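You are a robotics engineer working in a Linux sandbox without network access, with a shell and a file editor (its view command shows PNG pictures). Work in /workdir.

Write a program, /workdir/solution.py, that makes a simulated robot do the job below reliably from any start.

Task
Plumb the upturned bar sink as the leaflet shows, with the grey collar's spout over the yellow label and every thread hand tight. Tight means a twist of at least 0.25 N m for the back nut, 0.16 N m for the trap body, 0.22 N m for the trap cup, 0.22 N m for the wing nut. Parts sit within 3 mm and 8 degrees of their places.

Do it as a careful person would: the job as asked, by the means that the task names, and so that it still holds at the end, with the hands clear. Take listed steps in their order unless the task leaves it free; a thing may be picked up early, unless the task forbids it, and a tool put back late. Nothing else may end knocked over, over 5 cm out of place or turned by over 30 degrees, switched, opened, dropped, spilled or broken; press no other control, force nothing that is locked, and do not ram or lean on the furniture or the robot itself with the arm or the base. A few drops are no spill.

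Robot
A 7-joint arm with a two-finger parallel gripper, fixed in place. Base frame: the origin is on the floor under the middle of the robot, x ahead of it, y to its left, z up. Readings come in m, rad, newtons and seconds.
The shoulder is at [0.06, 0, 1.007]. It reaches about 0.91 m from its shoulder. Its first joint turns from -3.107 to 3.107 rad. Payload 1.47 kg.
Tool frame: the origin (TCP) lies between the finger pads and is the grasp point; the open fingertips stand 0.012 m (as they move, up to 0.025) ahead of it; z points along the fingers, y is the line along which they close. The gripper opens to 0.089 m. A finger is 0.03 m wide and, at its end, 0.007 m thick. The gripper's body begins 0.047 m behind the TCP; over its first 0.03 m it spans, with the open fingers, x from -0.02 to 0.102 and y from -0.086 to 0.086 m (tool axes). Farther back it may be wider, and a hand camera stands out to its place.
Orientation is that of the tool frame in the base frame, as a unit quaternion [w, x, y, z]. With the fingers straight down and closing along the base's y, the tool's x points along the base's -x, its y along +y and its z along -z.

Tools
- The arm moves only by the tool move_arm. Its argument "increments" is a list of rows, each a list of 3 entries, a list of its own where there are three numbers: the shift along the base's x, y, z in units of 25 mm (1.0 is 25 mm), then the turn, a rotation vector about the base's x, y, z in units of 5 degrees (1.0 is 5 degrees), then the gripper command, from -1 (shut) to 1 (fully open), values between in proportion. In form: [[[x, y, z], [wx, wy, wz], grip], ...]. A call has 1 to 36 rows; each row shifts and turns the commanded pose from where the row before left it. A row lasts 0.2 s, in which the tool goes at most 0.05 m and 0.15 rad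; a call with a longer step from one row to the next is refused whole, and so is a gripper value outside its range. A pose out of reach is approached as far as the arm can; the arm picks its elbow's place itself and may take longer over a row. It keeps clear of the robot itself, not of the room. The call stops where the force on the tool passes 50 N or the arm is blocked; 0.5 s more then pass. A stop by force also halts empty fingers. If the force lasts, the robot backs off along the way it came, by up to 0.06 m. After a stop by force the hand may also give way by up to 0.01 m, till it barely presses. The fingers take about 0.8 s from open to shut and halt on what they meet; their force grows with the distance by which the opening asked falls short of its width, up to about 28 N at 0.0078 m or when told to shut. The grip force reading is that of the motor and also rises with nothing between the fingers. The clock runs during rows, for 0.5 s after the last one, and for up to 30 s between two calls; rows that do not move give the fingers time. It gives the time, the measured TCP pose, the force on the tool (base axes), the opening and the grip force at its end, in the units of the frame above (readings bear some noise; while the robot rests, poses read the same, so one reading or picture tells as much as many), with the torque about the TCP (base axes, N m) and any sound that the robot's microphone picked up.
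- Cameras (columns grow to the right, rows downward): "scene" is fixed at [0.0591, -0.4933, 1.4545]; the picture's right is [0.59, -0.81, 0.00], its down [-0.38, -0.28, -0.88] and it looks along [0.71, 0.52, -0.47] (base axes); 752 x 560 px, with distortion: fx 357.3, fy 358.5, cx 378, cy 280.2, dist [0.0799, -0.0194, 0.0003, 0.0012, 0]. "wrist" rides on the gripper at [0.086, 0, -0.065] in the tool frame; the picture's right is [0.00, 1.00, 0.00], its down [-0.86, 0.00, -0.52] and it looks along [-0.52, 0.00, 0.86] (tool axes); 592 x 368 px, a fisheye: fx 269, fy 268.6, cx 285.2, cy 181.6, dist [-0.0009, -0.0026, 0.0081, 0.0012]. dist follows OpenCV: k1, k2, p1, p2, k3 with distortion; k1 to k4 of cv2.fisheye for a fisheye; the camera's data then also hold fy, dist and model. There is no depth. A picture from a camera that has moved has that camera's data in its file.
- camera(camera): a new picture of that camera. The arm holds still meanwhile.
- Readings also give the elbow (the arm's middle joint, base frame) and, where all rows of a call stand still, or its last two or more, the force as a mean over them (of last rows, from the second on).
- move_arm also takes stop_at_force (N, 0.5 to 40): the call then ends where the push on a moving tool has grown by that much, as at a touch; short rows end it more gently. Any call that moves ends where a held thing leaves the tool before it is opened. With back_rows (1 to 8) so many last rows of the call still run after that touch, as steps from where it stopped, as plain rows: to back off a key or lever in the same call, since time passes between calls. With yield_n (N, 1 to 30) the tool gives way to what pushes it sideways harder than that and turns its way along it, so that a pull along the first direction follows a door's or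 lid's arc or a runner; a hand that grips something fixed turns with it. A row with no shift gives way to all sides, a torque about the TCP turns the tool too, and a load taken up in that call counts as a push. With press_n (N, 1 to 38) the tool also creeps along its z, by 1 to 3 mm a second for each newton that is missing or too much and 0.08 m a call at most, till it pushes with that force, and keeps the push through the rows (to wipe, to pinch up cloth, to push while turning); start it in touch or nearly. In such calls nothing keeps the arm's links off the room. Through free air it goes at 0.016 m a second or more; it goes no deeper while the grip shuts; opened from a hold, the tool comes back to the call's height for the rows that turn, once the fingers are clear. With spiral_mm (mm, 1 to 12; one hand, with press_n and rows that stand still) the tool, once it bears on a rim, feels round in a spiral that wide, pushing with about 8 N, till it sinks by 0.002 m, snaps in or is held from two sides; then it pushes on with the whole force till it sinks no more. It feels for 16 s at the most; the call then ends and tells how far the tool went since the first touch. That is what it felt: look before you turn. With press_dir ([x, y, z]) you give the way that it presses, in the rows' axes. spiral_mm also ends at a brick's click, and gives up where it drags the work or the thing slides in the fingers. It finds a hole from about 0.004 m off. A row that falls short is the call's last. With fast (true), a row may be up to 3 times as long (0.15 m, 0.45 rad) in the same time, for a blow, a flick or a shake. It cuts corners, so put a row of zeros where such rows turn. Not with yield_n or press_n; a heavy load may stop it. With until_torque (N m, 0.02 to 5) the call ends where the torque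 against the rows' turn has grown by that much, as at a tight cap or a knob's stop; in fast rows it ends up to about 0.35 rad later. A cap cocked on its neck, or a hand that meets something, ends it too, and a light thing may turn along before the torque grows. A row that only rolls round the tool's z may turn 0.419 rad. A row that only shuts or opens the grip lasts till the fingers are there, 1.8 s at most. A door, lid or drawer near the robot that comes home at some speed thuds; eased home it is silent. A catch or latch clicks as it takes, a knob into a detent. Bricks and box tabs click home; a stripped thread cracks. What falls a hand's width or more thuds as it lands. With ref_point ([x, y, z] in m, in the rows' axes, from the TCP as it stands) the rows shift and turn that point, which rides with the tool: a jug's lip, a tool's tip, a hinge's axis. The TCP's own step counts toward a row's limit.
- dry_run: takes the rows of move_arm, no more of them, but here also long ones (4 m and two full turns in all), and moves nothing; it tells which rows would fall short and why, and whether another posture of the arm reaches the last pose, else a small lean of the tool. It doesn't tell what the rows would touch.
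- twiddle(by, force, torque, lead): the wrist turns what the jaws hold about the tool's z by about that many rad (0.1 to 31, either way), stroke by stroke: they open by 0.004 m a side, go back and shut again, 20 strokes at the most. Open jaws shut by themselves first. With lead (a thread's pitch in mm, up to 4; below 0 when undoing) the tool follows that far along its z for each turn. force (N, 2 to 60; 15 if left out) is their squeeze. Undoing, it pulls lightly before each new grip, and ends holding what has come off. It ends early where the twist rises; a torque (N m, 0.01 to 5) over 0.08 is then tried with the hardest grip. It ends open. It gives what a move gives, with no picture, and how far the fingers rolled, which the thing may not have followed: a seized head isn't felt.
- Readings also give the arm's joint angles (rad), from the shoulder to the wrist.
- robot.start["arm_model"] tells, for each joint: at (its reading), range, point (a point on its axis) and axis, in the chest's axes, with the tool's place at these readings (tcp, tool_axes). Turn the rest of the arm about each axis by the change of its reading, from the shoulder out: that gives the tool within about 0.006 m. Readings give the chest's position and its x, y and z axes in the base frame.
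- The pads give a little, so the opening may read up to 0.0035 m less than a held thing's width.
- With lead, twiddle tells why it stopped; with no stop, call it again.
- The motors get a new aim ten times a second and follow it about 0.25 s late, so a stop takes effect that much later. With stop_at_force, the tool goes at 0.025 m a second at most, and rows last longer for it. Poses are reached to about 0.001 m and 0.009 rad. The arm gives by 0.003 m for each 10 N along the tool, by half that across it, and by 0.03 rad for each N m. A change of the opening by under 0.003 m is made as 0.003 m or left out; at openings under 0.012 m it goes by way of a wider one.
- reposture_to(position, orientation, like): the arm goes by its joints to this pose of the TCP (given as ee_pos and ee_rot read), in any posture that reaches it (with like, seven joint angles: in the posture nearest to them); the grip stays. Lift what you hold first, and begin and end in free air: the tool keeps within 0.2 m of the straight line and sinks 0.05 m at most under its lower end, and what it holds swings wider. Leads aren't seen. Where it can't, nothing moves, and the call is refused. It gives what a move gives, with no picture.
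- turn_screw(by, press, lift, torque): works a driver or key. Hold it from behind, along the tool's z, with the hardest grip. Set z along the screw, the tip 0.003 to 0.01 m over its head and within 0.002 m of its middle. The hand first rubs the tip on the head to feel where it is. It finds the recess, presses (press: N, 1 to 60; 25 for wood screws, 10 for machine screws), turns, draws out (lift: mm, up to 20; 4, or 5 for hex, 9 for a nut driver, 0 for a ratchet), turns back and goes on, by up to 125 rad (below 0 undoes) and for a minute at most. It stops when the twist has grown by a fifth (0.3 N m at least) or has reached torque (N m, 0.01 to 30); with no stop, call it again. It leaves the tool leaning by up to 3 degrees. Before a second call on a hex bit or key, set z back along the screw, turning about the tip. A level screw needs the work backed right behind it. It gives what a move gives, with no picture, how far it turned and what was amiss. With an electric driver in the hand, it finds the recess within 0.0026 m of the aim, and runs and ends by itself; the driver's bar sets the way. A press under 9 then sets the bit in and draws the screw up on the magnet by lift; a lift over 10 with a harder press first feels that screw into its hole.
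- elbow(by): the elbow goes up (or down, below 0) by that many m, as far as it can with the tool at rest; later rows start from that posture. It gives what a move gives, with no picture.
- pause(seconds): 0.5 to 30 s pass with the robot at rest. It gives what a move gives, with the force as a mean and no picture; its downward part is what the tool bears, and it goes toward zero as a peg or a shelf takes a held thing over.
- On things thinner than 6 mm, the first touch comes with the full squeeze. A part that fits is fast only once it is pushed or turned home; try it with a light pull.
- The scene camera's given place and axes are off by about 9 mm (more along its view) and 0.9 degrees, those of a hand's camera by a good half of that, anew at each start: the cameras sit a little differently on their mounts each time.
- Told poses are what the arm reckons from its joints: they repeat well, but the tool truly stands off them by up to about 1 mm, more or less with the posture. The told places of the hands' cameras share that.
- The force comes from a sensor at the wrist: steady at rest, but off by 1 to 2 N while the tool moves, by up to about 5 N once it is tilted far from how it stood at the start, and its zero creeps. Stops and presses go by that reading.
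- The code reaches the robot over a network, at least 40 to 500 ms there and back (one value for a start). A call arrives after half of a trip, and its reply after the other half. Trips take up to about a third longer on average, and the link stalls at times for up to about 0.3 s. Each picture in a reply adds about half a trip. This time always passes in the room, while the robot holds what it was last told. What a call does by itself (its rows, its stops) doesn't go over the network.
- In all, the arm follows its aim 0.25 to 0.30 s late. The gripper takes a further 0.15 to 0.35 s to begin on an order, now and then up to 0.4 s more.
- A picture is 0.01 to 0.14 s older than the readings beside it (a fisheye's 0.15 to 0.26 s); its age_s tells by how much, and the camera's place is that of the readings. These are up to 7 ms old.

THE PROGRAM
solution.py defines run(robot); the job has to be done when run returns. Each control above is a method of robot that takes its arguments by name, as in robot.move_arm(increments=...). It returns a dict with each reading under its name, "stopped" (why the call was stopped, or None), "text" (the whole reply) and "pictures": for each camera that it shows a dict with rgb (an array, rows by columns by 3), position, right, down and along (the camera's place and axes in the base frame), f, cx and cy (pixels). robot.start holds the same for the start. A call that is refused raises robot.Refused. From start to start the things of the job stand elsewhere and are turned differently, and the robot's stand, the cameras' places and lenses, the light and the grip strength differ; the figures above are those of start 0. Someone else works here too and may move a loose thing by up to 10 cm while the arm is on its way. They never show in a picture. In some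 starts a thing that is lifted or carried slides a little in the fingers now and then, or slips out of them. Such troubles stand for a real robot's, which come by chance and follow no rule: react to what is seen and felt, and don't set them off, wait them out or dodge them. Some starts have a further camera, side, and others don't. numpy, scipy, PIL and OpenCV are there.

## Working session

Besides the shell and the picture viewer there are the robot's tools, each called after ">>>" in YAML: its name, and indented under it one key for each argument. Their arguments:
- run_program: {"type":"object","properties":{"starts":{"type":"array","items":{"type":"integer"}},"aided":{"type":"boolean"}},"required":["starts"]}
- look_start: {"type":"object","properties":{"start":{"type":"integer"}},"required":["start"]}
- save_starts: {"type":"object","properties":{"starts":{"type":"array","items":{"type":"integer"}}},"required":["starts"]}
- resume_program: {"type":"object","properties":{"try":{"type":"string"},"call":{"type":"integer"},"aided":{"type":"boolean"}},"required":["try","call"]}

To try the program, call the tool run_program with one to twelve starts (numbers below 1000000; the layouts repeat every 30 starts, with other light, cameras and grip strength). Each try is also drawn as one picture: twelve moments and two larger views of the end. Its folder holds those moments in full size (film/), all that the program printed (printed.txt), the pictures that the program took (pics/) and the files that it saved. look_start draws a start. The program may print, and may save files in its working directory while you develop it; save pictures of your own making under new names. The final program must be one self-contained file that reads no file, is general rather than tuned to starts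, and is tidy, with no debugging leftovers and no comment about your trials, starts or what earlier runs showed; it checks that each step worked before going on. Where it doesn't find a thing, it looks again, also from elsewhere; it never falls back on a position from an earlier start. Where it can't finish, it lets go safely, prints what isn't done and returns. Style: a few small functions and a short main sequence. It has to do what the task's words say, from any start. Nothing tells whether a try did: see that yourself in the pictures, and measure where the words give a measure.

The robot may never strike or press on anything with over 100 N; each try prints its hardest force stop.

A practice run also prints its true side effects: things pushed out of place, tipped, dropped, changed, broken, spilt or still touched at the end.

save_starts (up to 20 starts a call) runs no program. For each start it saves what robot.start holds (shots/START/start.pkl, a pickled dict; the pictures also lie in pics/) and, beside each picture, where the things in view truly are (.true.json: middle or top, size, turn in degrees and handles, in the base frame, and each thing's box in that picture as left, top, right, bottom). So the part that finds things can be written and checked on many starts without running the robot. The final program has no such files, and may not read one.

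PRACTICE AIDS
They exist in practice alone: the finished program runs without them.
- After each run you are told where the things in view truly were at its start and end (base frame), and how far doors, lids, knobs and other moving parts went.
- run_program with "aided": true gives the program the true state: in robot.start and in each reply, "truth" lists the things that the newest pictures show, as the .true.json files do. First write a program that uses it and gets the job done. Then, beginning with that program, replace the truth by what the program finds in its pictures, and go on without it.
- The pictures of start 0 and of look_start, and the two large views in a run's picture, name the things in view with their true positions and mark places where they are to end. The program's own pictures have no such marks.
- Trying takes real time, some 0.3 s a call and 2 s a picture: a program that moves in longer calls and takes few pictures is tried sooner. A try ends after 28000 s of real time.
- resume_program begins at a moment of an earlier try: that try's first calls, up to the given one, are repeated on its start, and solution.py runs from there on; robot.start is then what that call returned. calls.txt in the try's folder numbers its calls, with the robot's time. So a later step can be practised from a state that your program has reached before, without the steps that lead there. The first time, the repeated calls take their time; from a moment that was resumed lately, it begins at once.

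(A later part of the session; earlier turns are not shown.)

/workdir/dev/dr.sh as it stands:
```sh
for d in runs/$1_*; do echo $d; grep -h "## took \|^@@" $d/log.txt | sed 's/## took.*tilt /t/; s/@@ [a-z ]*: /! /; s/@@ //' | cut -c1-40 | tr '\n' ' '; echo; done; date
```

>>> run_program:
  starts: [513,514,515,516,517,518]
  aided: true

```text
start 513: the program ran to its end; ended at 2171 s after 1112 calls; force stops 0; side effects: none; picture: runs/081_start513/film.png
truly, at the start (base frame, m): bar sink middle [0.527, 0.145, 0.818], turned -90.0 degrees; black gasket middle [0.437, 0.473, 0.758], turned -116.0 degrees; overflow collar middle [0.708, 0.349, 0.749], turned -48.0 degrees; black gasket middle [0.404, 0.405, 0.758], turned -116.0 degrees; dip tube middle [0.56, -0.072, 0.777], turned -10.0 degrees; red seal middle [0.505, 0.44, 0.758], turned -116.0 degrees; blue washer middle [0.473, 0.372, 0.758], turned -116.0 degrees; clamp disc middle [0.724, -0.095, 0.744], turned 132.0 degrees; back nut middle [0.35, 0.249, 0.746], turned 161.0 degrees; trap body middle [0.733, 0.086, 0.765], turned 14.0 degrees; trap cup middle [0.457, -0.198, 0.768], turned 111.0 degrees; wing nut middle [0.355, 0.078, 0.75], turned -19.0 degrees
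truly, at the end (base frame, m): bar sink middle [0.527, 0.15, 0.818], turned -90.0 degrees; black gasket middle [0.437, 0.473, 0.758], turned -116.0 degrees; overflow collar middle [0.708, 0.349, 0.749], turned -48.0 degrees; black gasket middle [0.404, 0.405, 0.758], turned -116.0 degrees; dip tube middle [0.56, -0.072, 0.777], turned -10.0 degrees; red seal middle [0.505, 0.44, 0.758], turned -116.0 degrees; blue washer middle [0.526, 0.04, 0.746], turned 93.0 degrees; clamp disc middle [0.526, 0.041, 0.752], turned 53.0 degrees; back nut middle [0.35, 0.249, 0.746], turned 161.0 degrees; trap body middle [0.733, 0.086, 0.765], turned 14.0 degrees; trap cup middle [0.457, -0.198, 0.768], turned 111.0 degrees; wing nut middle [0.526, 0.04, 0.767], turned 110.0 degrees; waste leaflet middle [0.904, 0.198, 0.873], turned -86.0 degrees

start 514: the program ran to its end; ended at 1650 s after 853 calls; force stops 0; side effects: none; picture: runs/081_start514/film.png
truly, at the start (base frame, m): bar sink middle [0.51, 0.199, 0.818], turned -88.0 degrees; black gasket middle [0.417, 0.499, 0.758], turned -97.0 degrees; overflow collar middle [0.456, 0.591, 0.749], turned -11.0 degrees; black gasket middle [0.408, 0.423, 0.758], turned -97.0 degrees; dip tube middle [0.637, -0.029, 0.777], turned -100.0 degrees; red seal middle [0.492, 0.49, 0.758], turned -97.0 degrees; blue washer middle [0.483, 0.414, 0.758], turned -97.0 degrees; clamp disc middle [0.69, 0.066, 0.744], turned -111.0 degrees; back nut middle [0.594, 0.494, 0.746], turned 178.0 degrees; trap body middle [0.472, -0.033, 0.765], turned 178.0 degrees; trap cup middle [0.374, -0.112, 0.768], turned -178.0 degrees; wing nut middle [0.586, -0.07, 0.75], turned 115.0 degrees; seal rest middle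 [0.45, 0.456, 0.748], turned -97.0 degrees
truly, at the end (base frame, m): bar sink middle [0.51, 0.199, 0.818], turned -88.0 degrees; black gasket middle [0.42, 0.499, 0.758], turned -95.0 degrees; overflow collar middle [0.456, 0.591, 0.749], turned -11.0 degrees; black gasket middle [0.413, 0.423, 0.758], turned -95.0 degrees; dip tube middle [0.637, -0.029, 0.777], turned -100.0 degrees; red seal middle [0.496, 0.491, 0.758], turned -95.0 degrees; blue washer middle [0.514, 0.09, 0.746], turned 87.0 degrees; clamp disc middle [0.514, 0.089, 0.752], turned 156.0 degrees; back nut middle [0.594, 0.494, 0.746], turned 178.0 degrees; trap body middle [0.472, -0.033, 0.765], turned 178.0 degrees; trap cup middle [0.374, -0.112, 0.768], turned -178.0 degrees; wing nut middle [0.481, 0.118, 0.754], turned -56.0 degrees; waste leaflet middle [0.866, 0.13, 0.873], turned -93.0 degrees

start 515: the program ran to its end; ended at 1147 s after 634 calls; force stops 0; side effects: none; picture: runs/081_start515/film.png
truly, at the start (base frame, m): bar sink middle [0.482, 0.12, 0.818], turned -90.0 degrees; black gasket middle [0.371, 0.468, 0.758], turned -86.0 degrees; overflow collar middle [0.555, 0.413, 0.749], turned 117.0 degrees; black gasket middle [0.377, 0.392, 0.758], turned -86.0 degrees; dip tube middle [0.681, 0.148, 0.777], turned 128.0 degrees; red seal middle [0.447, 0.474, 0.758], turned -86.0 degrees; blue washer middle [0.452, 0.398, 0.758], turned -86.0 degrees; clamp disc middle [0.649, -0.109, 0.744], turned -94.0 degrees; back nut middle [0.589, 0.547, 0.746], turned -132.0 degrees; trap body middle [0.507, -0.175, 0.765], turned -113.0 degrees; trap cup middle [0.353, -0.127, 0.768], turned -174.0 degrees; wing nut middle [0.324, 0.047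, 0.75], turned -100.0 degrees; seal rest middle [0.412, 0.433, 0.748], turned -86.0 degrees
truly, at the end (base frame, m): bar sink middle [0.482, 0.12, 0.818], turned -90.0 degrees; black gasket middle [0.371, 0.468, 0.758], turned -86.0 degrees; overflow collar middle [0.555, 0.413, 0.749], turned 117.0 degrees; black gasket middle [0.377, 0.392, 0.758], turned -86.0 degrees; dip tube middle [0.681, 0.148, 0.777], turned 128.0 degrees; red seal middle [0.447, 0.474, 0.758], turned -86.0 degrees; blue washer middle [0.482, 0.01, 0.746], turned 89.0 degrees; clamp disc middle [0.483, 0.01, 0.752], turned -172.0 degrees; back nut middle [0.589, 0.547, 0.746], turned -132.0 degrees; trap body middle [0.507, -0.175, 0.765], turned -113.0 degrees; trap cup middle [0.353, -0.127, 0.768], turned -174.0 degrees; wing nut middle [0.483, 0.01, 0.767], turned -80.0 degrees; waste leaflet middle [0.863, 0.127, 0.873], turned -103.0 degrees

start 516: the program ran to its end; ended at 1860 s after 971 calls; force stops 0; side effects: none; picture: runs/081_start516/film.png
truly, at the start (base frame, m): bar sink middle [0.616, 0.073, 0.818], turned 94.0 degrees; black gasket middle [0.542, 0.385, 0.758], turned -100.0 degrees; overflow collar middle [0.743, 0.331, 0.749], turned -142.0 degrees; black gasket middle [0.529, 0.311, 0.758], turned -100.0 degrees; dip tube middle [0.689, -0.233, 0.777], turned -48.0 degrees; red seal middle [0.616, 0.372, 0.758], turned -100.0 degrees; blue washer middle [0.603, 0.298, 0.758], turned -100.0 degrees; clamp disc middle [0.587, -0.261, 0.744], turned -141.0 degrees; back nut middle [0.418, 0.268, 0.746], turned 56.0 degrees; trap body middle [0.492, -0.207, 0.765], turned -82.0 degrees; trap cup middle [0.669, -0.151, 0.768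], turned -130.0 degrees; wing nut middle [0.44, 0.054, 0.75], turned 112.0 degrees
truly, at the end (base frame, m): bar sink middle [0.616, 0.073, 0.818], turned 94.0 degrees; black gasket middle [0.542, 0.385, 0.758], turned -100.0 degrees; overflow collar middle [0.743, 0.331, 0.749], turned -142.0 degrees; black gasket middle [0.529, 0.311, 0.758], turned -100.0 degrees; dip tube middle [0.689, -0.233, 0.777], turned -48.0 degrees; red seal middle [0.616, 0.372, 0.758], turned -100.0 degrees; clamp disc middle [0.609, 0.182, 0.752], turned -12.0 degrees; back nut middle [0.418, 0.268, 0.746], turned 56.0 degrees; trap body middle [0.492, -0.207, 0.765], turned -82.0 degrees; trap cup middle [0.669, -0.151, 0.768], turned -130.0 degrees; wing nut middle [0.615, 0.156, 0.764], turned -70.0 degrees; seal rest middle [0.573, 0.342, 0.748], turned -100.0 degrees; waste leaflet middle [0.925, 0.219, 0.873], turned -86.0 degrees

start 517: the program ran to its end; ended at 1288 s after 703 calls; force stops 0; side effects: none; picture: runs/081_start517/film.png
truly, at the start (base frame, m): bar sink middle [0.546, 0.181, 0.818], turned -2.0 degrees; black gasket middle [0.395, 0.435, 0.758], turned -92.0 degrees; overflow collar middle [0.615, 0.513, 0.749], turned -114.0 degrees; black gasket middle [0.393, 0.359, 0.758], turned -92.0 degrees; dip tube middle [0.502, -0.013, 0.777], turned -2.0 degrees; red seal middle [0.471, 0.433, 0.758], turned -92.0 degrees; blue washer middle [0.469, 0.357, 0.758], turned -92.0 degrees; clamp disc middle [0.345, 0.07, 0.744], turned 172.0 degrees; back nut middle [0.489, 0.544, 0.746], turned 178.0 degrees; trap body middle [0.493, -0.112, 0.765], turned 169.0 degrees; trap cup middle [0.586, -0.245, 0.768], turned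 27.0 degrees; wing nut middle [0.697, -0.092, 0.75], turned -59.0 degrees; seal rest middle [0.432, 0.396, 0.748], turned -92.0 degrees
truly, at the end (base frame, m): bar sink middle [0.546, 0.181, 0.818], turned -2.0 degrees; black gasket middle [0.395, 0.435, 0.758], turned -92.0 degrees; overflow collar middle [0.615, 0.513, 0.749], turned -114.0 degrees; black gasket middle [0.393, 0.359, 0.758], turned -92.0 degrees; dip tube middle [0.502, -0.013, 0.777], turned -2.0 degrees; red seal middle [0.471, 0.433, 0.758], turned -92.0 degrees; blue washer middle [0.656, 0.177, 0.746], turned -179.0 degrees; clamp disc middle [0.657, 0.176, 0.752], turned -166.0 degrees; back nut middle [0.489, 0.544, 0.746], turned 178.0 degrees; trap body middle [0.493, -0.112, 0.765], turned 169.0 degrees; trap cup middle [0.586, -0.245, 0.768], turned 27.0 degrees; wing nut middle [0.656, 0.177, 0.767], turned 6.0 degrees; waste leaflet middle [0.859, 0.249, 0.873], turned -91.0 degrees; seal rest middle [0.432, 0.396, 0.748], turned -92.0 degrees

start 518: the program ran to its end; ended at 1637 s after 960 calls; force stops 0; side effects: none; picture: runs/081_start518/film.png
truly, at the start (base frame, m): bar sink middle [0.454, 0.063, 0.818], turned -167.0 degrees; black gasket middle [0.376, 0.346, 0.758], turned -73.0 degrees; overflow collar middle [0.632, 0.299, 0.749], turned 40.0 degrees; black gasket middle [0.399, 0.273, 0.758], turned -73.0 degrees; dip tube middle [0.696, -0.173, 0.777], turned -43.0 degrees; red seal middle [0.449, 0.369, 0.758], turned -73.0 degrees; blue washer middle [0.471, 0.296, 0.758], turned -73.0 degrees; clamp disc middle [0.679, 0.008, 0.744], turned -151.0 degrees; back nut middle [0.715, 0.448, 0.746], turned -3.0 degrees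; trap body middle [0.458, -0.172, 0.765], turned -108.0 degrees; trap cup middle [0.574, -0.154, 0.768], turned 168.0 degrees; wing nut middle [0.535, -0.288, 0.75], turned 146.0 degrees
truly, at the end (base frame, m): bar sink middle [0.454, 0.063, 0.818], turned -167.0 degrees; black gasket middle [0.376, 0.346, 0.758], turned -73.0 degrees; overflow collar middle [0.632, 0.299, 0.749], turned 40.0 degrees; black gasket middle [0.399, 0.273, 0.758], turned -73.0 degrees; dip tube middle [0.696, -0.173, 0.777], turned -43.0 degrees; red seal middle [0.449, 0.369, 0.758], turned -73.0 degrees; clamp disc middle [0.347, 0.039, 0.752], turned 53.0 degrees; back nut middle [0.715, 0.448, 0.746], turned -3.0 degrees; trap body middle [0.458, -0.172, 0.765], turned -108.0 degrees; trap cup middle [0.574, -0.154, 0.768], turned 168.0 degrees; wing nut middle [0.355, -0.058, 0.753], turned -30.0 degrees; seal rest middle [0.424, 0.321, 0.748], turned -73.0 degrees
```

```bash
cd /workdir; sh dev/dr.sh 081
```

```text
runs/081_start513
t0 t0 t0 | ! the fingers met something on the way d ! the fingers met something on the way d ! the fingers met something on the way d ! it is not on its post ! the fingers met something on the way d ! the fingers met something on the way d ! the fingers met something on the way d ! it is not on its post t20 t0 | ! it is not on its post t90 t90 t0 | ! the fingers met something on the way d ! the fingers met something on the way d ! the fingers met something on the way d ! it is not on its post ! it is not on its post t128 t128 t0 | t0 | t0 All parts are fitted. 
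runs/081_start514
t0 t0 t0 t0 | ! it is not where it was seen ! it is not on its post ! it is not on its post ! it is not on its post ! it is not on its post ! it is not on its post ! it is not on its post ! it is not on its post ! it is not on its post ! it is not on its post ! it is not on its post ! it is not on its post ! it is not on its post ! it is not on its post ! it is not on its post ! it is not on its post ! it is not on its post ! it is not on its post ! it is not on its post ! it is not on its post ! it is not on its post ! it is not on its post ! it is not on its post ! it is not on its post Not done: wing nut 
runs/081_start515
t1 t0 t0 | t0 | t0 t0 | t128 t0 | t0 t0 | t90 t90 t0 All parts are fitted. 
runs/081_start516
t0 ! the fingers met something on the way d t0 t0 | ! it is not on its post ! it is not on its post ! it is not on its post ! it is not on its post ! it is not on its post ! it is not on its post ! it is not on its post ! it is not on its post ! it is not on its post ! it is not on its post ! it is not on its post ! it is not on its post ! it is not on its post ! it is not on its post ! it is not on its post ! it is not on its post ! it is not on its post ! it is not on its post ! it is not on its post ! it is not on its post ! it is not on its post ! it is not on its post ! it is not on its post ! it is not on its post Not done: wing nut 
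runs/081_start517
t0 t0 ! the fingers did not close on it t0 | t148 t128 t0 | t128 t128 t0 | t0 | t0 t0 | t0 All parts are fitted. 
runs/081_start518
t0 t0 t0 | t90 t91 ! it slipped out of the fingers t127 ! a move was stopped (the held thing lef t0 | t0 | ! it is not on its post ! it is not on its post ! it is not on its post ! it is not on its post ! it is not on its post ! it is not on its post ! it is not on its post ! it is not on its post ! it is not on its post ! it is not on its post ! it is not on its post ! it is not on its post ! it is not on its post ! it is not on its post ! it is not on its post ! it is not on its post ! it is not on its post ! it is not on its post ! it is not on its post ! it is not on its post Not done: wing nut 
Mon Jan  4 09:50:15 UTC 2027
```

```bash
cd /workdir && python3 dev/final.py && wc -l solution.py && grep -nE "note\(|open\(|truth|pickle|imwrite" solution.py; diff <(cat /tmp/final_068.py) solution.py | head -200
```

```text
unused in refine {'mount'}
long holds 29
1680 lines
1680 solution.py
209a210,214
>     @property
>     def low(self):
>         """Whether the fingertips have to come right down to what it lies on."""
>         return self.origin + self.tips < 0.0015
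> 
292,296c297,302
< def lying_wing_nut(lean, x, z):
<     """The wing nut on its side, with its foot at x and z."""
<     return fallen(WING_NUT, WHOLE_WING_NUT, leaning(lean, x, z, np.pi / 2),
<                   [(-0.0045, 0, 0.007, 0.009, 0), (0.003, 0, 0.006, 0.02, 0)], 0.022, levels=(0.009,), width=0.04, tips=0.002,
<                   grip_x=0.007, spare_grips=((-0.001, np.pi / 2, 0.021),), tilt=-0.35, laid=leaning(1.57, x, z, np.pi / 2))
---
> def lying_wing_nut(lean, x, z, spin=0.0, tilt=0.0):
>     """The wing nut on its side, with its foot at x and z and its wings spun by so much from level."""
>     lie = partial(leaning, x=x, z=z, spin=np.pi / 2 + spin)
>     return fallen(WING_NUT, WHOLE_WING_NUT, lie(lean), [(-0.0045, 0, 0.007, 0.009, 0), (0.003, 0, 0.006, 0.02, 0)], 0.022,
>                   levels=(0.009,), width=0.04, tips=0.001, grip_x=0.007, spare_grips=((-0.001, np.pi / 2, 0.021),),
>                   tilt=tilt, laid=lie(1.22 - tilt))
325a332,333
> ON_BOTH_WINGS = lying_wing_nut(2.23, -0.0075, 0.014, tilt=-0.35)
> ON_ONE_WING = [lying_wing_nut(1.57, -0.0095, 0.009, spin) for spin in (-0.35, 0.35)]
332c340
<     WING_NUT: [WING_NUT, lying_wing_nut(2.23, -0.0075, 0.014), lying_wing_nut(1.57, -0.0095, 0.0095)],
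---
>     WING_NUT: [WING_NUT, ON_BOTH_WINGS, *ON_ONE_WING],
1043c1051
<     rolls = (0, -0.13, 0.13, -0.26, 0.26, -0.45, 0.45) if part.becomes and part.along else (0,)
---
>     rolls = (0, -0.13, 0.13, -0.26, 0.26, -0.45, 0.45) if part.becomes and part.along and not part.low else (0,)
1133c1141
<     thin = part.height < 0.006 and carry(inv(hold.inside), (0, 0, tip(hold.width)))[2] > 0
---
>     deep = part.low and carry(inv(hold.inside), (0, 0, tip(hold.width)))[2] > 0
1135c1143
<     touched = arm.feel(raised(tool, -advance - 0.003 * thin), 3)
---
>     touched = arm.feel(raised(tool, -advance - 0.003 * deep), 3)
1139c1147
<     arm.go(raised(tool, short + max(advance + 0.0004, 0.001)) if touched or thin else tool)
---
>     arm.go(raised(tool, short + max(advance + 0.0004, 0.001)) if touched or deep else tool)
1209,1210c1217,1220
<     """An open place with room for hand and wrist: the tool pose that sets the part there, and an upright one high by it."""
<     arm, best = bench.arm, (0.002, None)
---
>     """An open place with room for the arm, also to right a fallen part from there. Gives the tool pose that sets the
>     part down, and an upright one high by it."""
>     arm, part, best = bench.arm, hold.part, (0.002, None)
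>     righting = [hold.inside @ hand((part.grip_x, 0, z), 0, part.tilt) for z in (part.tips + 0.03, part.height + 0.07)]
1213,1216c1223,1228
<         goal = hold.tool(place + (0, 0, hold.part.origin), yaw)
<         room = bench.clearance(np.vstack([arm.balls(goal, hold.opening), hold.corners(goal)])) if arm.reaches(goal) else 0
<         best = max(best, (room, goal, hand(place + (0, 0, 0.1), yaw)), key=lambda option: option[0])
<         if room > 0.02:
---
>         goal = hold.tool(place + (0, 0, part.origin), yaw)
>         tools = [goal] + [goal @ tool for tool in righting if part.becomes]
>         if all(map(arm.reaches, tools)):
>             room = bench.clearance(np.vstack([hold.corners(goal), *(arm.balls(tool, hold.opening) for tool in tools)]))
>             best = max(best, (room, goal, hand(place + (0, 0, 0.1), yaw)), key=lambda option: option[0])
>         if best[0] > 0.02:
1298c1310
< ATTEMPTS = 10
---
> ATTEMPTS = 15
```

```bash
cd /workdir && cat src/5_pick*
```

```text
# ---------------------------------------------------------------- picking up and setting down

TILTS = (-0.35, -0.17, 0, 0.09, 0.17, 0.27, 0.38, 0.5, 0.6, 0.68, 0.76, 0.84)
RAKES = ((0, 0), (0, 0.012), (0.38, 0.012), (0.38, 0.022), (0.68, 0.022))       # tilt, way aside from a part's middle
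OVERHANG = 0.0115       # a ring is drawn this far aside on its rails, so that the fingers can reach down past it


@dataclass
class Hold:
    """A way to hold a part."""
    part: Part
    inside: np.ndarray          # the part's pose in the tool frame
    width: float                # of what is between the fingers
    opening: float              # with which they come and go
    final: bool                 # whether the part can go to its place like this
    draw: float                 # way along the tool's y that they take it before they shut
    cost: float

    @property
    def hang(self):
        """How far the fingers or the part reach from the TCP."""
        return max(0.025, norm(self.inside[:3, 3]))

    def corners(self, tool):
        """The corners of the part at a tool pose, as balls of no size."""
        points = [(x + ahead * (half_x + rounding), y + aside * (half_y + rounding), z)
                  for x, y, half_x, half_y, rounding in self.part.boxes
                  for ahead, aside, z in product((-1, 1), (-1, 1), (-self.part.origin, self.part.height))]
        return np.c_[carry(tool @ self.inside, points), np.zeros(len(points))]

    def tool(self, pos, yaw):
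        """The tool pose that holds the part level at pos while the hand faces yaw."""
        tool = inv(self.inside)
        facing = tool[:2, 0] + tool[:2, 2]
        return frame(pos, yaw - np.arctan2(facing[1], facing[0])) @ tool


def alike(part, pose, yaw):
    """Of the poses in which a part looks the same, the one that is turned nearest to a yaw."""
    turn = yaw - heading(pose)
    return pose @ frame((), part.period * round(turn / part.period) if part.period else turn)


def pinch(point, ground, yaw, tilt, roll, width):
    """The tool pose that puts the fingertips at a point, or as near to it as the ground lets them."""
    slope = abs(np.sin(tilt))
    edge = min(0.015, 0.0025 / max(slope, 0.01))        # from the point to the fingertips' low corner
    z = max(point[2], ground + 0.001 + edge * slope)
    return hand((*point[:2], z), yaw, tilt, roll) @ frame((np.sign(tilt) * (0.015 - edge), 0, -tip(width)))


def directions(bench, part, turn, beside_rails, on_rails):
    """Yaws of the hand that suit a part, each with how far it is off the best one."""
    pose, rails = bench.poses[part], heading(bench.poses[REST])
    if part.along:
        axis, skews = heading(pose) + turn, (0,) if part.becomes else (0, -0.4, 0.4, -0.8, 0.8)
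    elif beside_rails:
        axis, skews = rails, (0, -0.12, 0.12)
    else:
        yaws = bench.arm.bearing(pose[:3, 3]) + np.arange(-2.8, 2.9, 0.2)
        return [(yaw, 0) for yaw in yaws if not on_rails or abs(np.sin(yaw - rails)) > 0.55]
    return [(axis + flip + skew, abs(skew)) for flip, skew in product((0, np.pi), skews)]


def holds(bench, part, grip, spare):
    """The ways to take a part where it lies, each with its tool pose. If it lies askew, the hand leans with it and
    keeps away from its low side."""
    (grip_x, turn, width), lying = grip, bench.poses[part]
    level = frame(lying[:3, 3], heading(lying))
    ground, slant = level[2, 3] - part.origin, lying @ inv(level)
    on_rails = abs(ground - RAILS) < 0.001 and slant_of(lying) < 0.001
    track = carry(inv(bench.poses[REST]), level[:3, 3])[1]
    sunk = on_rails and part is WASHER and not spare
    drawn = on_rails and part.soft and not spare and abs(abs(track) - TRACK) < 0.005
    rolls = (0, -0.13, 0.13, -0.26, 0.26, -0.45, 0.45) if part.becomes and part.along and not part.low else (0,)
    yaws = directions(bench, part, turn, sunk or drawn, on_rails)
    for (yaw, skew), tilt, roll, side in product(yaws, {part.tilt, *TILTS}, rolls, part.sides):
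        pose = alike(part, level, yaw)
        across = frame((), yaw)[:3, 1]
        held = width / 2 - np.sqrt(part.bore ** 2 - 0.015 ** 2) if side else width
        opening = 0.05 if skew > 0.2 else held + (0.01 if side else 0.012 if part is WING_NUT else 0.015)
        point = carry(pose, (grip_x, 0, part.tips)) + side * (width - held) / 2 * across
        lowest = ground - 0.008 * sunk + (held / 2 + 0.015) * abs(np.sin(roll))
        if lowest > point[2] + 0.007 or drawn and tilt:
            continue
        tool = pinch(point, lowest, yaw, tilt, roll, held)
        final = (0 <= tilt <= 0.17 if part is WASHER else tilt == part.tilt) and skew < 0.2 and bool(side) == part.soft
        final = final and (not part.becomes or not spare and np.cos(yaw - heading(pose)) > 0)
        uphill = slant[2, :3] @ across
        cost = 2 * (not final) + abs(tilt) * (1 + 4 * part.soft) + 0.5 * (tilt < 0) + skew + abs(roll) + 0.25 * abs(side)
        cost += 0.05 * abs(wrap(yaw - bench.arm.bearing(point))) + 8 * (-side * uphill if side else abs(uphill))
        cost += 0.2 * abs(np.sin(yaw - heading(pose))) * (part is COLLAR)
        cost += 0.5 * sum(norm(point - place) < 0.04 and np.cos(yaw - tried) > 0.8 for place, tried in bench.missed)
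        yield Hold(part, inv(tool) @ pose, held, opening, final, -side * OVERHANG * drawn, cost), slant @ tool


def over_part(hold, tool):
    """The pose from which a part is looked at before it is taken."""
    return raised(tool, hold.part.height - hold.part.tips + 0.045)


def line_of_sight(hold, tool):
    """Balls along the way from the camera over a part down to the part."""
    lens, place = carry(over_part(hold, tool), CAMERA), carry(tool, hold.inside[:3, 3])
    return np.linspace((*lens, 0.015), (*place, 0), 20)[:-1]


def spares_spout(hold):
    """Whether the fingers keep off the spout of a part that has one."""
    tips = np.vstack([hand_balls(width, inv(hold.inside)) for width in (hold.opening, hold.width)])
    has_spout = hold.part in (COLLAR, BODY) or len(hold.part.boxes) > 2
    return not has_spout or prism_gap(tips[tips[:, 3] < 0.005], np.eye(4), hold.part.boxes[-1:], 1) > 0.003


def choose_hold(bench, step, part):
    """The best hold that the arm reaches with room for the hand, and its tool pose."""
    arm, pose = bench.arm, bench.poses[part]
    ground = pose[2, 3] - part.origin
    but = (part, REST) if part.soft or slant_of(pose) > 0.001 else (part,)
    usual = (part.grip_x, 0, part.width)
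    for margin, (spare, grip) in product((0.002, -0.006), enumerate([usual, *(part.spare_grips or [usual])])):
        rooms = [(bench.clearance(hand_balls(hold.opening, tool), but, ground), hold, tool)
                 for hold, tool in holds(bench, part, grip, spare) if spares_spout(hold)]
        for room, hold, tool in sorted(rooms, key=lambda option: option[1].cost - 50 * min(option[0], 0.012)):
            shut = tool @ frame((0, hold.draw))
            if (room > margin and arm.reaches(shut) and arm.reaches(over_part(hold, tool))
                    and bench.clearance(arm.balls(shut, hold.opening), but, ground) > margin
                    and (margin < 0 or bench.clearance(line_of_sight(hold, tool), but, ground) > 0)
                    and (part is not step.part or not hold.final or approach(bench, step, hold, 0.05) is not None)):
                return hold, tool
    del bench.poses[part]
    raise Trouble("the hand finds no room to take it")


def hover(bench, step):
    """Choose a hold and look at the part from just above it; choose anew if it lies otherwise than was thought."""
    for leeway in (0.3, 0.3, 0.5, 0.8):
        hold, tool = choose_hold(bench, step, bench.form(step.part))
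        bench.arm.travel(over_part(hold, tool), bench.cruise(), hold.opening)
        bench.locate(step.part)
        if hold.part in bench.poses:
            thought = tool @ hold.inside
            pose = bench.poses[hold.part] = alike(hold.part, bench.poses[hold.part], heading(thought))
            if norm(between(thought, pose) * (0, 0, 60, 2, 2, 1)) < leeway:
                return hold, pose @ inv(hold.inside)
    raise Trouble("it cannot be made out")


def reach_past(arm, hold):
    """Draw a ring aside with the fingers astride its wall, and let them down beside the rail for a deep grip."""
    clear = arm.aim @ frame((0, hold.draw))
    arm.go(arm.aim @ frame((0, 1.25 * hold.draw)), step=0.003)
    arm.go(clear)
    if arm.feel(raised(clear, -0.003), 3):
        arm.go(raised(arm.aim, 0.001))


def pick_up(bench, step):
    arm, (hold, tool) = bench.arm, hover(bench, step)
    part, pose = hold.part, bench.poses.pop(hold.part)
    bench.missed.append((pose[:3, 3], heading(tool)))
    above = raised(tool, part.height - part.tips + 0.012)
    arm.move(above)
    arm.settle(above, hold.inside[:3, 3])
    deep = part.low and carry(inv(hold.inside), (0, 0, tip(hold.width)))[2] > 0
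    advance = max(tip(hold.width) - tip(hold.opening), 0)
    touched = arm.feel(raised(tool, -advance - 0.003 * deep), 3)
    short = (arm.pose - tool)[2, 3]
    if touched and short > 0.002:
        raise Trouble("the fingers met something on the way down")
    arm.go(raised(tool, short + max(advance + 0.0004, 0.001)) if touched or deep else tool)
    if hold.draw:
        reach_past(arm, hold)
    if not arm.clamp(hold.width, curved=hold.width < part.bore):
        raise Trouble("the fingers did not close on it")
    across = hold.inside[1, 3]
    hold.inside = inv(arm.pose) @ pose
    hold.inside[1, 3] = across
    bench.held = hold
    bench.missed.pop()


def check_hold(bench, view):
    """See where the level part sits in the fingers, as it may have slid down."""
    hold, arm = bench.held, bench.arm
    if not arm.holds:
        raise Trouble("it slipped out of the fingers")
    taken = arm.pose @ hold.inside
    note("hold", hold.part, taken)
    fits = [trace(view, hold.part.outline, raised(taken, -slid), 0.004) for slid in np.arange(-0.002, 0.009, 0.002)]
    pose, share = min(fits, key=lambda fit: norm((fit[0] - taken)[:2, 3]) + 0.3 * abs(fit[0] - taken)[2, 3] - 0.008 * fit[1])
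    note("plan", hold.part, pose, share=share, shift=1000 * (inv(arm.pose) @ pose - hold.inside)[:3, 3])
    if share < 0.25:
        raise Trouble("it sits askew in the fingers")
    hold.inside = inv(arm.pose) @ pose


def let_go(bench):
    bench.arm.grip(bench.held.opening)
    bench.held = None


def low_way(bench, goal, bow):
    """Poses and postures that carry the held part to over a goal, no higher than the things near it ask and bowing in
    towards the robot by some way, or None if the arm cannot go like that."""
    arm, hold, way = bench.arm, bench.held, []

    def balls(pose, joints):
        return np.vstack([arm.balls(pose, hold.width, joints), hold.corners(pose)])

    if arm.posture(goal) is None:
        return None
    shift, turns = (goal - arm.aim)[:3, 3] * (1, 1, 0), arm.posture(goal) - arm.joints
    for share in np.linspace(0, 1, int(max((norm(shift) + 2 * bow) / 0.08, (norm(turns[4:]) + abs(turns[0])) / 0.5)) + 2):
        joints = arm.joints + share * turns
        pose = arm.chain(joints)[0]
        pose[:3, 3] = arm.aim[:3, 3] + share * shift
        pose = arm.outwards(pose, -2 * bow * np.sqrt(share * (1 - share)))
        pose = raised(pose, max(bench.headroom(balls(pose, joints)), (goal - pose)[2, 3] - RAMP * (1 - share) * norm(shift)))
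        way.append((pose, arm.posture(pose, joints)))
        if way[-1][1] is None:
            return None
    passing = [joints for start, end in zip(way, way[1:]) for joints in np.linspace(start[1], end[1], 8)]
    return way if all(bench.clearance(balls(arm.chain(joints)[0], joints)) > 0.002 for joints in passing) else None


def bring(bench, *goals):
    """Take the hand to the last of some poses: low if it carries a part, else high and by way of them all."""
    arm, hold = bench.arm, bench.held
    way = hold and next(filter(None, (low_way(bench, goals[-1], bow) for bow in (0, 0.1, 0.2))), None)
    note("way", SINK, goals[-1], low=[round(p[2, 3], 3) for p, _ in (way or [])], j=arm.joints)
    if way:
        if arm.go(way[0][0], step=0.025):
            raise Trouble(f"the lift was stopped ({arm.stopped})")
        for pose, joints in way[1:]:
            arm.swing(pose, joints)
        note("way", SINK, goals[-1], j=arm.joints - arm.posture(goals[-1]))
        arm.move(goals[-1], stop_at_force=8)
    else:
        for goal in goals:
            arm.travel(goal, bench.cruise(hold.hang if hold else 0.025))


def parking(bench, hold):
    """An open place with room for the arm, also to right a fallen part from there. Gives the tool pose that sets the
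    part down, and an upright one high by it."""
    arm, part, best = bench.arm, hold.part, (0.002, None)
    righting = [hold.inside @ hand((part.grip_x, 0, z), 0, part.tilt) for z in (part.tips + 0.03, part.height + 0.07)]
    for place, turn in product(bench.open_places()[:100], (-1.05, 1.05, -1.57, 1.57)):
        yaw = arm.bearing(place) + turn
        goal = hold.tool(place + (0, 0, part.origin), yaw)
        tools = [goal] + [goal @ tool for tool in righting if part.becomes]
        if all(map(arm.reaches, tools)):
            room = bench.clearance(np.vstack([hold.corners(goal), *(arm.balls(tool, hold.opening) for tool in tools)]))
            best = max(best, (room, goal, hand(place + (0, 0, 0.1), yaw)), key=lambda option: option[0])
        if best[0] > 0.02:
            break
    if best[1] is None:
        raise Trouble("there is no open place for it")
    return best[1], arm.way_up(best[2], bench.cruise(hold.hang))[-1]


def set_aside(bench):
    """Stand the held part on an open place, where the upright hand can take it."""
    arm, hold = bench.arm, bench.held
    if hold.part.becomes and hold.final:
        hold.part, hold.inside, hold.final = hold.part.becomes, hold.inside @ hold.part.laid, False
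    goal, upright = parking(bench, hold)
    bring(bench, upright, raised(goal, 0.045))
    arm.feel(raised(goal, -0.006), 3)
    if not arm.holds:
        raise Trouble("it slipped out of the fingers")
    pose = arm.pose @ hold.inside
    let_go(bench)
    bench.poses[hold.part] = frame((*pose[:2, 3], TABLE + hold.part.origin), heading(pose))
    arm.move(raised(arm.aim, 0.03), step=0.01)
    arm.travel(upright, upright[2, 3])


def rake(bench, form, place):
    """Push what lies at a place a little way into the open with the shut fingers, so that it settles where it can be taken."""
    arm, ground, options = bench.arm, place[2] - form.origin, []
    for way, side, (tilt, aside) in product(np.arange(0, 6.2, 0.3), (-1, 1), RAKES):
        path = frame((*place[:2], ground), way)
        points = carry(path, [(x, -side * aside, 0) for x in np.linspace(-form.radius - 0.018, 0.03, 5)])
        tools = [pinch(point, ground + min(0.005, form.height / 2), way + side * np.pi / 2, tilt, 0, 0) for point in points]
        room = bench.clearance(np.vstack([hand_balls(0, tool) for tool in tools]), (), ground)
        end = carry(path, (0.04 + form.radius, 0, 0))
        in_the_open = min(bench.clearance(np.array([[*end, 0]]), (), ground), bench.gap(REST, end), 0.05)
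        worth = in_the_open + min(bench.inland(end), 0.15) - aside
        options += [(worth + 5 * min(room, 0.006), tools[0], tools[-1])] * int(room > 0)
    for _, start, end in sorted(options, key=lambda option: -option[0]):
        above = raised(start, 0.08)
        if all(arm.reaches(tool) and bench.clearance(arm.balls(tool, 0), (), ground) > 0 for tool in (start, end, above)):
            arm.travel(above, bench.cruise(), 0)
            if not arm.feel(start, 3):
                arm.feel(end, 5)
            arm.go(frame(-0.1 * (end - start)[:3, 3]) @ raised(arm.aim, 0.01))
            return


def seek(bench, step):
    """Look closely at the likeliest places of a lost part. Rake one that twice cannot be made out or three times cannot
    be taken. Tells whether it was found."""
    for _ in range(4):
        form = bench.find_lost(step.part)
        if not form:
            break
        place = bench.poses[form][:3, 3]
        stubborn = sum(norm((place - tried)[:2]) < 0.02 for tried, _ in bench.missed) > 2
        if not stubborn:
            with suppress(Trouble):
                hover(bench, step)
                return bool(choose_hold(bench, step, bench.form(step.part)))
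        bench.poses.pop(bench.form(step.part), None)
        bench.in_vain.append(place)
        if stubborn or any(norm(place - other) < 0.02 for other in bench.in_vain[:-1]):
            note("rake", form, frame(place))
            bench.missed.clear()
            rake(bench, form, place)
            break
    return False


def fetch(bench, step):
    """Take a step's part in a hold that fits its place, by way of open places if need be."""
    if step.part.colour in PALE and not bench.before:
        bench.before = bench.look_at_sink()
    for _ in range(6):
        pick_up(bench, step)
        if bench.held.final and bench.held.part is step.part:
            return
        set_aside(bench)
    raise Trouble("no hold fits its place")
```

```bash
cd /workdir && cat src/4_bench*
```

```text
# ---------------------------------------------------------------- what lies where

SURVEY_HEIGHT = 1.04
SURVEY = [(0.45, 0, -0.45), (0.45, 0, 0.25), (0.45, 0, 0.9),            # radius, tilt, bearing
          (0.62, 0.54, 0.95), (0.62, 0.54, 0.48), (0.62, 0.54, 0), (0.62, 0.54, -0.5)]
CALIBRATION = [(0, -0.05, 0, 1.0), (-2, 0, 0.06, 1.0), (-2, 0, 0, 0.95),  # turn, ahead, aside, height
               (0, 0, 0, 0.95), (2, 0, 0, 0.95), (2, 0, -0.06, 1.0)]
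AREA = (0.6, 0.1), 0.69
RAMP = 1.5          # rise over run of a carried part's way


class Bench:
    """The things on the table, as the wrist camera last showed them."""

    def __init__(self, arm):
        self.arm, self.mount = arm, np.zeros(6)
        self.poses, self.loose = {}, list(FORMS)
        self.in_vain, self.missed = [], []      # places without the part of this step; places and yaws of failed grips
        self.before, self.after = [], []        # views of the sink from before that part was taken and since it was lost
        self.stack = [(BOWL.boxes, BOWL_TOP), (disc(0.021), ON_TAIL["rim"]), (disc(0.004, STUD), ON_STUD["rim"])]
        self.top, self.turned = ON_TAIL["rim"], 0.0
        self.views = self.white_point = self.bare = self.held = None

    def cruise(self, hang=0.025):
        """A height of the TCP at which something that hangs from it passes over everything."""
        return self.top + hang + 0.05

    def post(self, step, z):
        return carry(self.poses[SINK], (step.post, 0, z - TABLE))

    def form(self, part):
        """The form in which a part lies there, or None."""
        return next((form for form in FORMS[part] if form in self.poses), None)

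    def look(self):
        return View(self.arm.robot.camera(camera="wrist")["pictures"]["wrist"], self.mount)

    def look_round(self, offset=0.0):
        self.views = []
        for radius, tilt, bearing in SURVEY:
            pos = carry(frame(self.arm.pivots[0, :2], bearing + offset), (radius, 0, max(SURVEY_HEIGHT, self.cruise())))
            self.arm.travel(hand(pos, bearing + offset, tilt), pos[2])
            self.views.append(self.look())
        self.white_point, points = table_tone(self.views), grid(*AREA, 0.01, TABLE)
        bare = cv2.erode(likeness(self.views, self.white_point, "table", points), np.ones((11, 11), np.uint8)) > 0.5
        self.bare = points[bare]

    def look_at_sink(self):
        """Views of the sink from three sides."""
        arm, place, views = self.arm, self.poses[SINK][:3, 3], []
        arm.travel(arm.way_up(hand(place + (0, 0, 0.2), arm.bearing(place) - 2.1), SURVEY_HEIGHT + 0.02)[-1], self.cruise())
        for turn in (-2.1, -2.1, 0):
            views.append(self.look())
            arm.roll(turn)
        return views

    def calibrate(self):
        """Learn how the camera sits on its mount from pictures of the sink."""
        sink, views = self.poses[SINK], []
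        for turn, ahead, aside, z in CALIBRATION:
            yaw = self.arm.bearing(sink[:3, 3]) + turn
            self.arm.travel(hand(carry(frame(sink[:2, 3], yaw), (ahead, -aside, z)), yaw), z)
            views.append(self.look())
        marks = np.vstack([TAIL_EDGE, LABEL_EDGE])
        seen = np.concatenate([trace(view, marks, sink, 0.03)[0][:2, 3] for view in views])
        terms = np.vstack([np.c_[np.eye(2), -view.pose[:2, :2]] for view in views])
        sink[:2, 3], self.mount[:2] = np.split(np.linalg.lstsq(terms, seen, rcond=None)[0], 2)
        sink, share = refine(views, marks, sink, PLAN + YAW + MOUNT, (0.006, 0.004, 0.002))
        if share < 0.65:
            self.mount[:] = 0
            raise Trouble("the sink's edges do not fit the pictures")
        self.poses[SINK] = refine(views, SINK.outline, sink, PLAN + YAW + MOUNT, (0.004, 0.002, 0.0012))[0]
        note("calibrated", SINK, self.poses[SINK], share=share)

    def matcher(self, views, shape, on_sink):
        """How a shape is told from its ground: by its colour or, if it is pale and on the sink, by the change it made."""
        if on_sink and shape.colour in PALE:
            return partial(matches, partial(novelty, self.before, self.after), replace(shape, bore=0), surround=0.3)
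        return partial(matches, partial(likeness, views, self.white_point, shape.colour), shape)

    def search(self, shape, weight, ground=TABLE, area=AREA, cell=0.003, also=None):
        """The best place for a shape in the last look round: its score and pose."""
        points, yaws = grid(*area, cell, ground + shape.origin), shape.yaws(0.05 if cell > 0.004 else 0.1)
        scores = sum(self.matcher(self.views, s, ground in (FLANGE, BOWL_TOP))(points, yaws) for s in (shape, also) if s)
        return best_match(scores * weight(points), points, yaws)

    def gap(self, shape, points):
        return outside(shape.boxes, carry(inv(self.poses[shape]), points))

    def find_sink(self):
        score, pose = self.search(SINK, lambda p: 1, cell=0.006, also=LABEL)
        if score < 0.3:
            raise Trouble("the sink is not in sight")
        self.poses[SINK] = refine(self.views, SINK.outline, pose, PLAN + YAW, (0.008, 0.004, 0.002))[0]

    def find_furniture(self):
        """The leaflet, turned so that it leans away along its y, and the seal rest."""
        leaflet = self.search(LEAFLET, lambda p: (self.gap(SINK, p) > 0.01) & (p[..., 0] > 0.6), cell=0.006)[1]
        self.poses[LEAFLET] = leaflet @ frame((), np.pi * (leaflet[0, 1] < 0))
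        earlier, self.poses[REST] = self.poses.get(REST), self.search(REST, lambda p: 1)[1]
        if earlier is not None:
            self.turn_rest(heading(earlier))

    def turn_rest(self, rails):
        rest = self.poses[REST]
        self.poses[REST] = rest @ frame((), np.round((rails - heading(rest)) / (np.pi / 2)) * np.pi / 2)

    def grounds(self, form, lost):
        """Where a form may lie, each as a height, an area and a weight for the places in it."""
        def off(boxes, points):
            return outside(boxes, carry(inv(self.poses[SINK]), points))

        yield TABLE, AREA, lambda p: (self.gap(REST, p) > 0) & (self.gap(SINK, p) > 0.008 * (not lost))
        if lost or form.height < 0.006:
            yield RAILS, (self.poses[REST][:2, 3], 0.18), lambda p: self.gap(REST, p) < 0
        if lost:
            area, stud = (self.poses[SINK][:2, 3], 0.3), disc(0.015, STUD)
            marks = disc(0.03) + LABEL.boxes * (form.colour == "brass")
            yield FLANGE, area, lambda p: (self.gap(SINK, p) < 0.005) & (off(BOWL.boxes, p) > 0.005) & (off(stud, p) > 0)
            yield BOWL_TOP, area, lambda p: (off(BOWL.boxes, p) < -0.015) & (off(marks, p) > 0.005)

    def inland(self, points):
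        """How far places lie from the edge of the table."""
        sides = ConvexHull(self.bare[:, :2]).equations
        return 0.05 - (points[..., :2] @ sides[:, :2].T + sides[:, 2]).max(-1)

    def free(self, points):
        """Whether places lie over the table, within reach, before the leaflet and away from the parts found so far."""
        behind = carry(inv(self.poses[LEAFLET]), points)
        hidden = (abs(behind[..., 0]) < 0.22) & (behind[..., 1] > 0)
        taken = np.any([self.gap(shape, points) < 0.008 for shape in self.poses if shape not in (SINK, REST)], axis=0)
        return (self.inland(points) > -0.008) & ~hidden & ~taken & (norm(points[..., :2] - self.arm.pivots[0, :2], axis=-1) < 0.9)

    def find(self, forms, trust, lost=False):
        """Note the likeliest form and place of a part, if there is one."""
        options = [(*self.search(form, lambda p: self.free(p) * trust(p) * weight(p), ground, area), form)
                   for form in forms for ground, area, weight in self.grounds(form, lost)]
        score, pose, form = max(options, key=lambda option: option[0])
        note("survey", form, pose, score=score, form=forms.index(form))
        if score > 0.15 * trust(pose[:3, 3]):
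            self.poses[form] = pose

    def find_parts(self, lost):
        """Find the loose parts but a lost one. Those that had a place come first and are rather looked for there."""
        known = {part: (form, self.poses.pop(form)[:3, 3]) for part in self.loose if (form := self.form(part))}
        for part in sorted(self.loose, key=lambda part: part not in known):
            form, place = known.get(part, (FORMS[part][0], 0))
            if part is not lost:
                self.find([form], lambda p: 1 + 0.7 * (norm((p - place)[..., :2], axis=-1) < 0.012))

    def promise(self, points):
        """How likely places are to hold a lost part: less at the table's edge and where it has been looked for in vain."""
        looks = sum(norm((points - place)[..., :2], axis=-1) < 0.03 for place in self.in_vain)
        return 0.6 ** looks * np.clip(0.5 + 25 * self.inland(points), 0.5, 1)

    def find_lost(self, part):
        """Look for a part in every form and also on top of things."""
        self.poses.pop(self.form(part), None)
        self.find(FORMS[part], self.promise, True)
        return self.form(part)

    def survey(self, offset, lost):
        self.look_round(offset)
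        self.find_sink()
        if not self.mount.any():
            self.calibrate()
        first = REST not in self.poses
        self.find_furniture()
        self.find_parts(lost)
        self.after = self.look_at_sink() if lost and self.before else []
        if first and all(part in self.poses for part in GASKETS):
            apart = self.poses[GASKETS[0]] - self.poses[GASKETS[1]]
            self.turn_rest(np.arctan2(apart[1, 3], apart[0, 3]))

    def locate(self, part):
        """Look closely at a part under the hand: in which form and where does it lie?"""
        view, thought = self.look(), self.form(part)
        pose = self.poses.pop(thought)
        gap = self.gap(SINK, pose[:3, 3])
        on_sink, ground = self.after and gap < 0.015, max(pose[2, 3] - thought.origin, FLANGE if gap < 0 else TABLE)
        options = [(*recognise(view, self.matcher([view], form, on_sink), form, pose[:2, 3], ground), form)
                   for form in FORMS[part]]
        score, share, pose, form = max(options, key=lambda o: o[0] * o[1] ** 3 * (1.2 if o[3] is thought else 1))
        note("locate", form, pose, score=score, share=share, slant=np.degrees(slant_of(pose)), form=FORMS[part].index(form), all=[o[:2] for o in options])
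        if share < 0.35 or score * share < 0.06:
            raise Trouble("it is not where it was seen")
        self.poses[form] = pose

    def track_sink(self, view, mouth):
        """Follow the sink's small shifts by the mouth that the next part goes on."""
        sink = trace(view, mouth, self.poses[SINK], 0.008)[0]
        sink = refine([view], np.vstack([mouth, LABEL_EDGE]), sink, PLAN + YAW, (0.003, 0.002))[0]
        sink, share = refine([view], mouth, sink, PLAN + YAW, (0.001, 0.001))
        note("track", SINK, sink, share=share)
        if share < 0.25:
            raise Trouble("the sink is not where it was seen")
        self.poses[SINK] = sink

    def obstacles(self, but):
        """Upright prisms, each as a pose, a plan and the height of its top."""
        prisms = [(self.poses[SINK], boxes, top) for boxes, top in self.stack if SINK not in but]
        prisms += [(self.poses[REST], REST_RAILS, RAILS)] * (REST not in but)
        prisms += [(self.poses[LEAFLET], [(0, 0.016 * k, 0.21, 0.012, 0)], TABLE + 0.023 * (k + 1)) for k in range(12)
                   if LEAFLET not in but]
        return prisms + [(pose, shape.boxes, pose[2, 3] + shape.height) for shape, pose in self.poses.items() if shape not in but]

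    def clearance(self, balls, but=(), ground=TABLE):
        """The least gap between some balls and the things that stand higher than a ground; the table counts for all
        but the fingers."""
        over_table = (balls[:, 2] - balls[:, 3] - TABLE)[balls[:, 3] > 0.02]
        gaps = [prism_gap(balls, pose, boxes, top) for pose, boxes, top in self.obstacles(but) if top > ground + 0.002]
        return min(over_table.min(initial=1), *gaps)

    def headroom(self, balls):
        """How far some balls have to rise to pass over the things near them, with a ramp before each."""
        tops = [TABLE]
        for pose, boxes, top in self.obstacles([LEAFLET]):
            side = outside(boxes, carry(inv(pose), balls[:, :3])) - balls[:, 3]
            tops.append(top - RAMP * np.maximum(side - 0.035, 0))
        return max(np.max(top - balls[:, 2] + balls[:, 3]) for top in tops) + 0.022

    def open_places(self):
        """Bare places on the table that the upright hand reaches; first those that are near, roomy and off the edge."""
        radius = norm(self.bare[:, :2] - self.arm.pivots[0, :2], axis=-1)
        points = self.bare[(radius > 0.36) & (radius < 0.68) & (np.round(100 * self.bare[:, :2]) % 3 == 0).all(1)]
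        room = np.min([outside(boxes, carry(inv(pose), points)) for pose, boxes, _ in self.obstacles(())], axis=0)
        way = norm(points - self.arm.pose[:3, 3], axis=1)
        worth = np.minimum(room, 0.1) + 0.4 * np.minimum(self.inland(points), 0.2) - 0.2 * way
        return [points[i] for i in np.argsort(-worth) if room[i] > 0.055]


def prism_gap(balls, pose, boxes, top):
    side, above = outside(boxes, carry(inv(pose), balls[:, :3])), balls[:, 2] - top
    return np.min(np.where((side > 0) & (above > 0), np.hypot(side, above), np.maximum(side, above)) - balls[:, 3])
```

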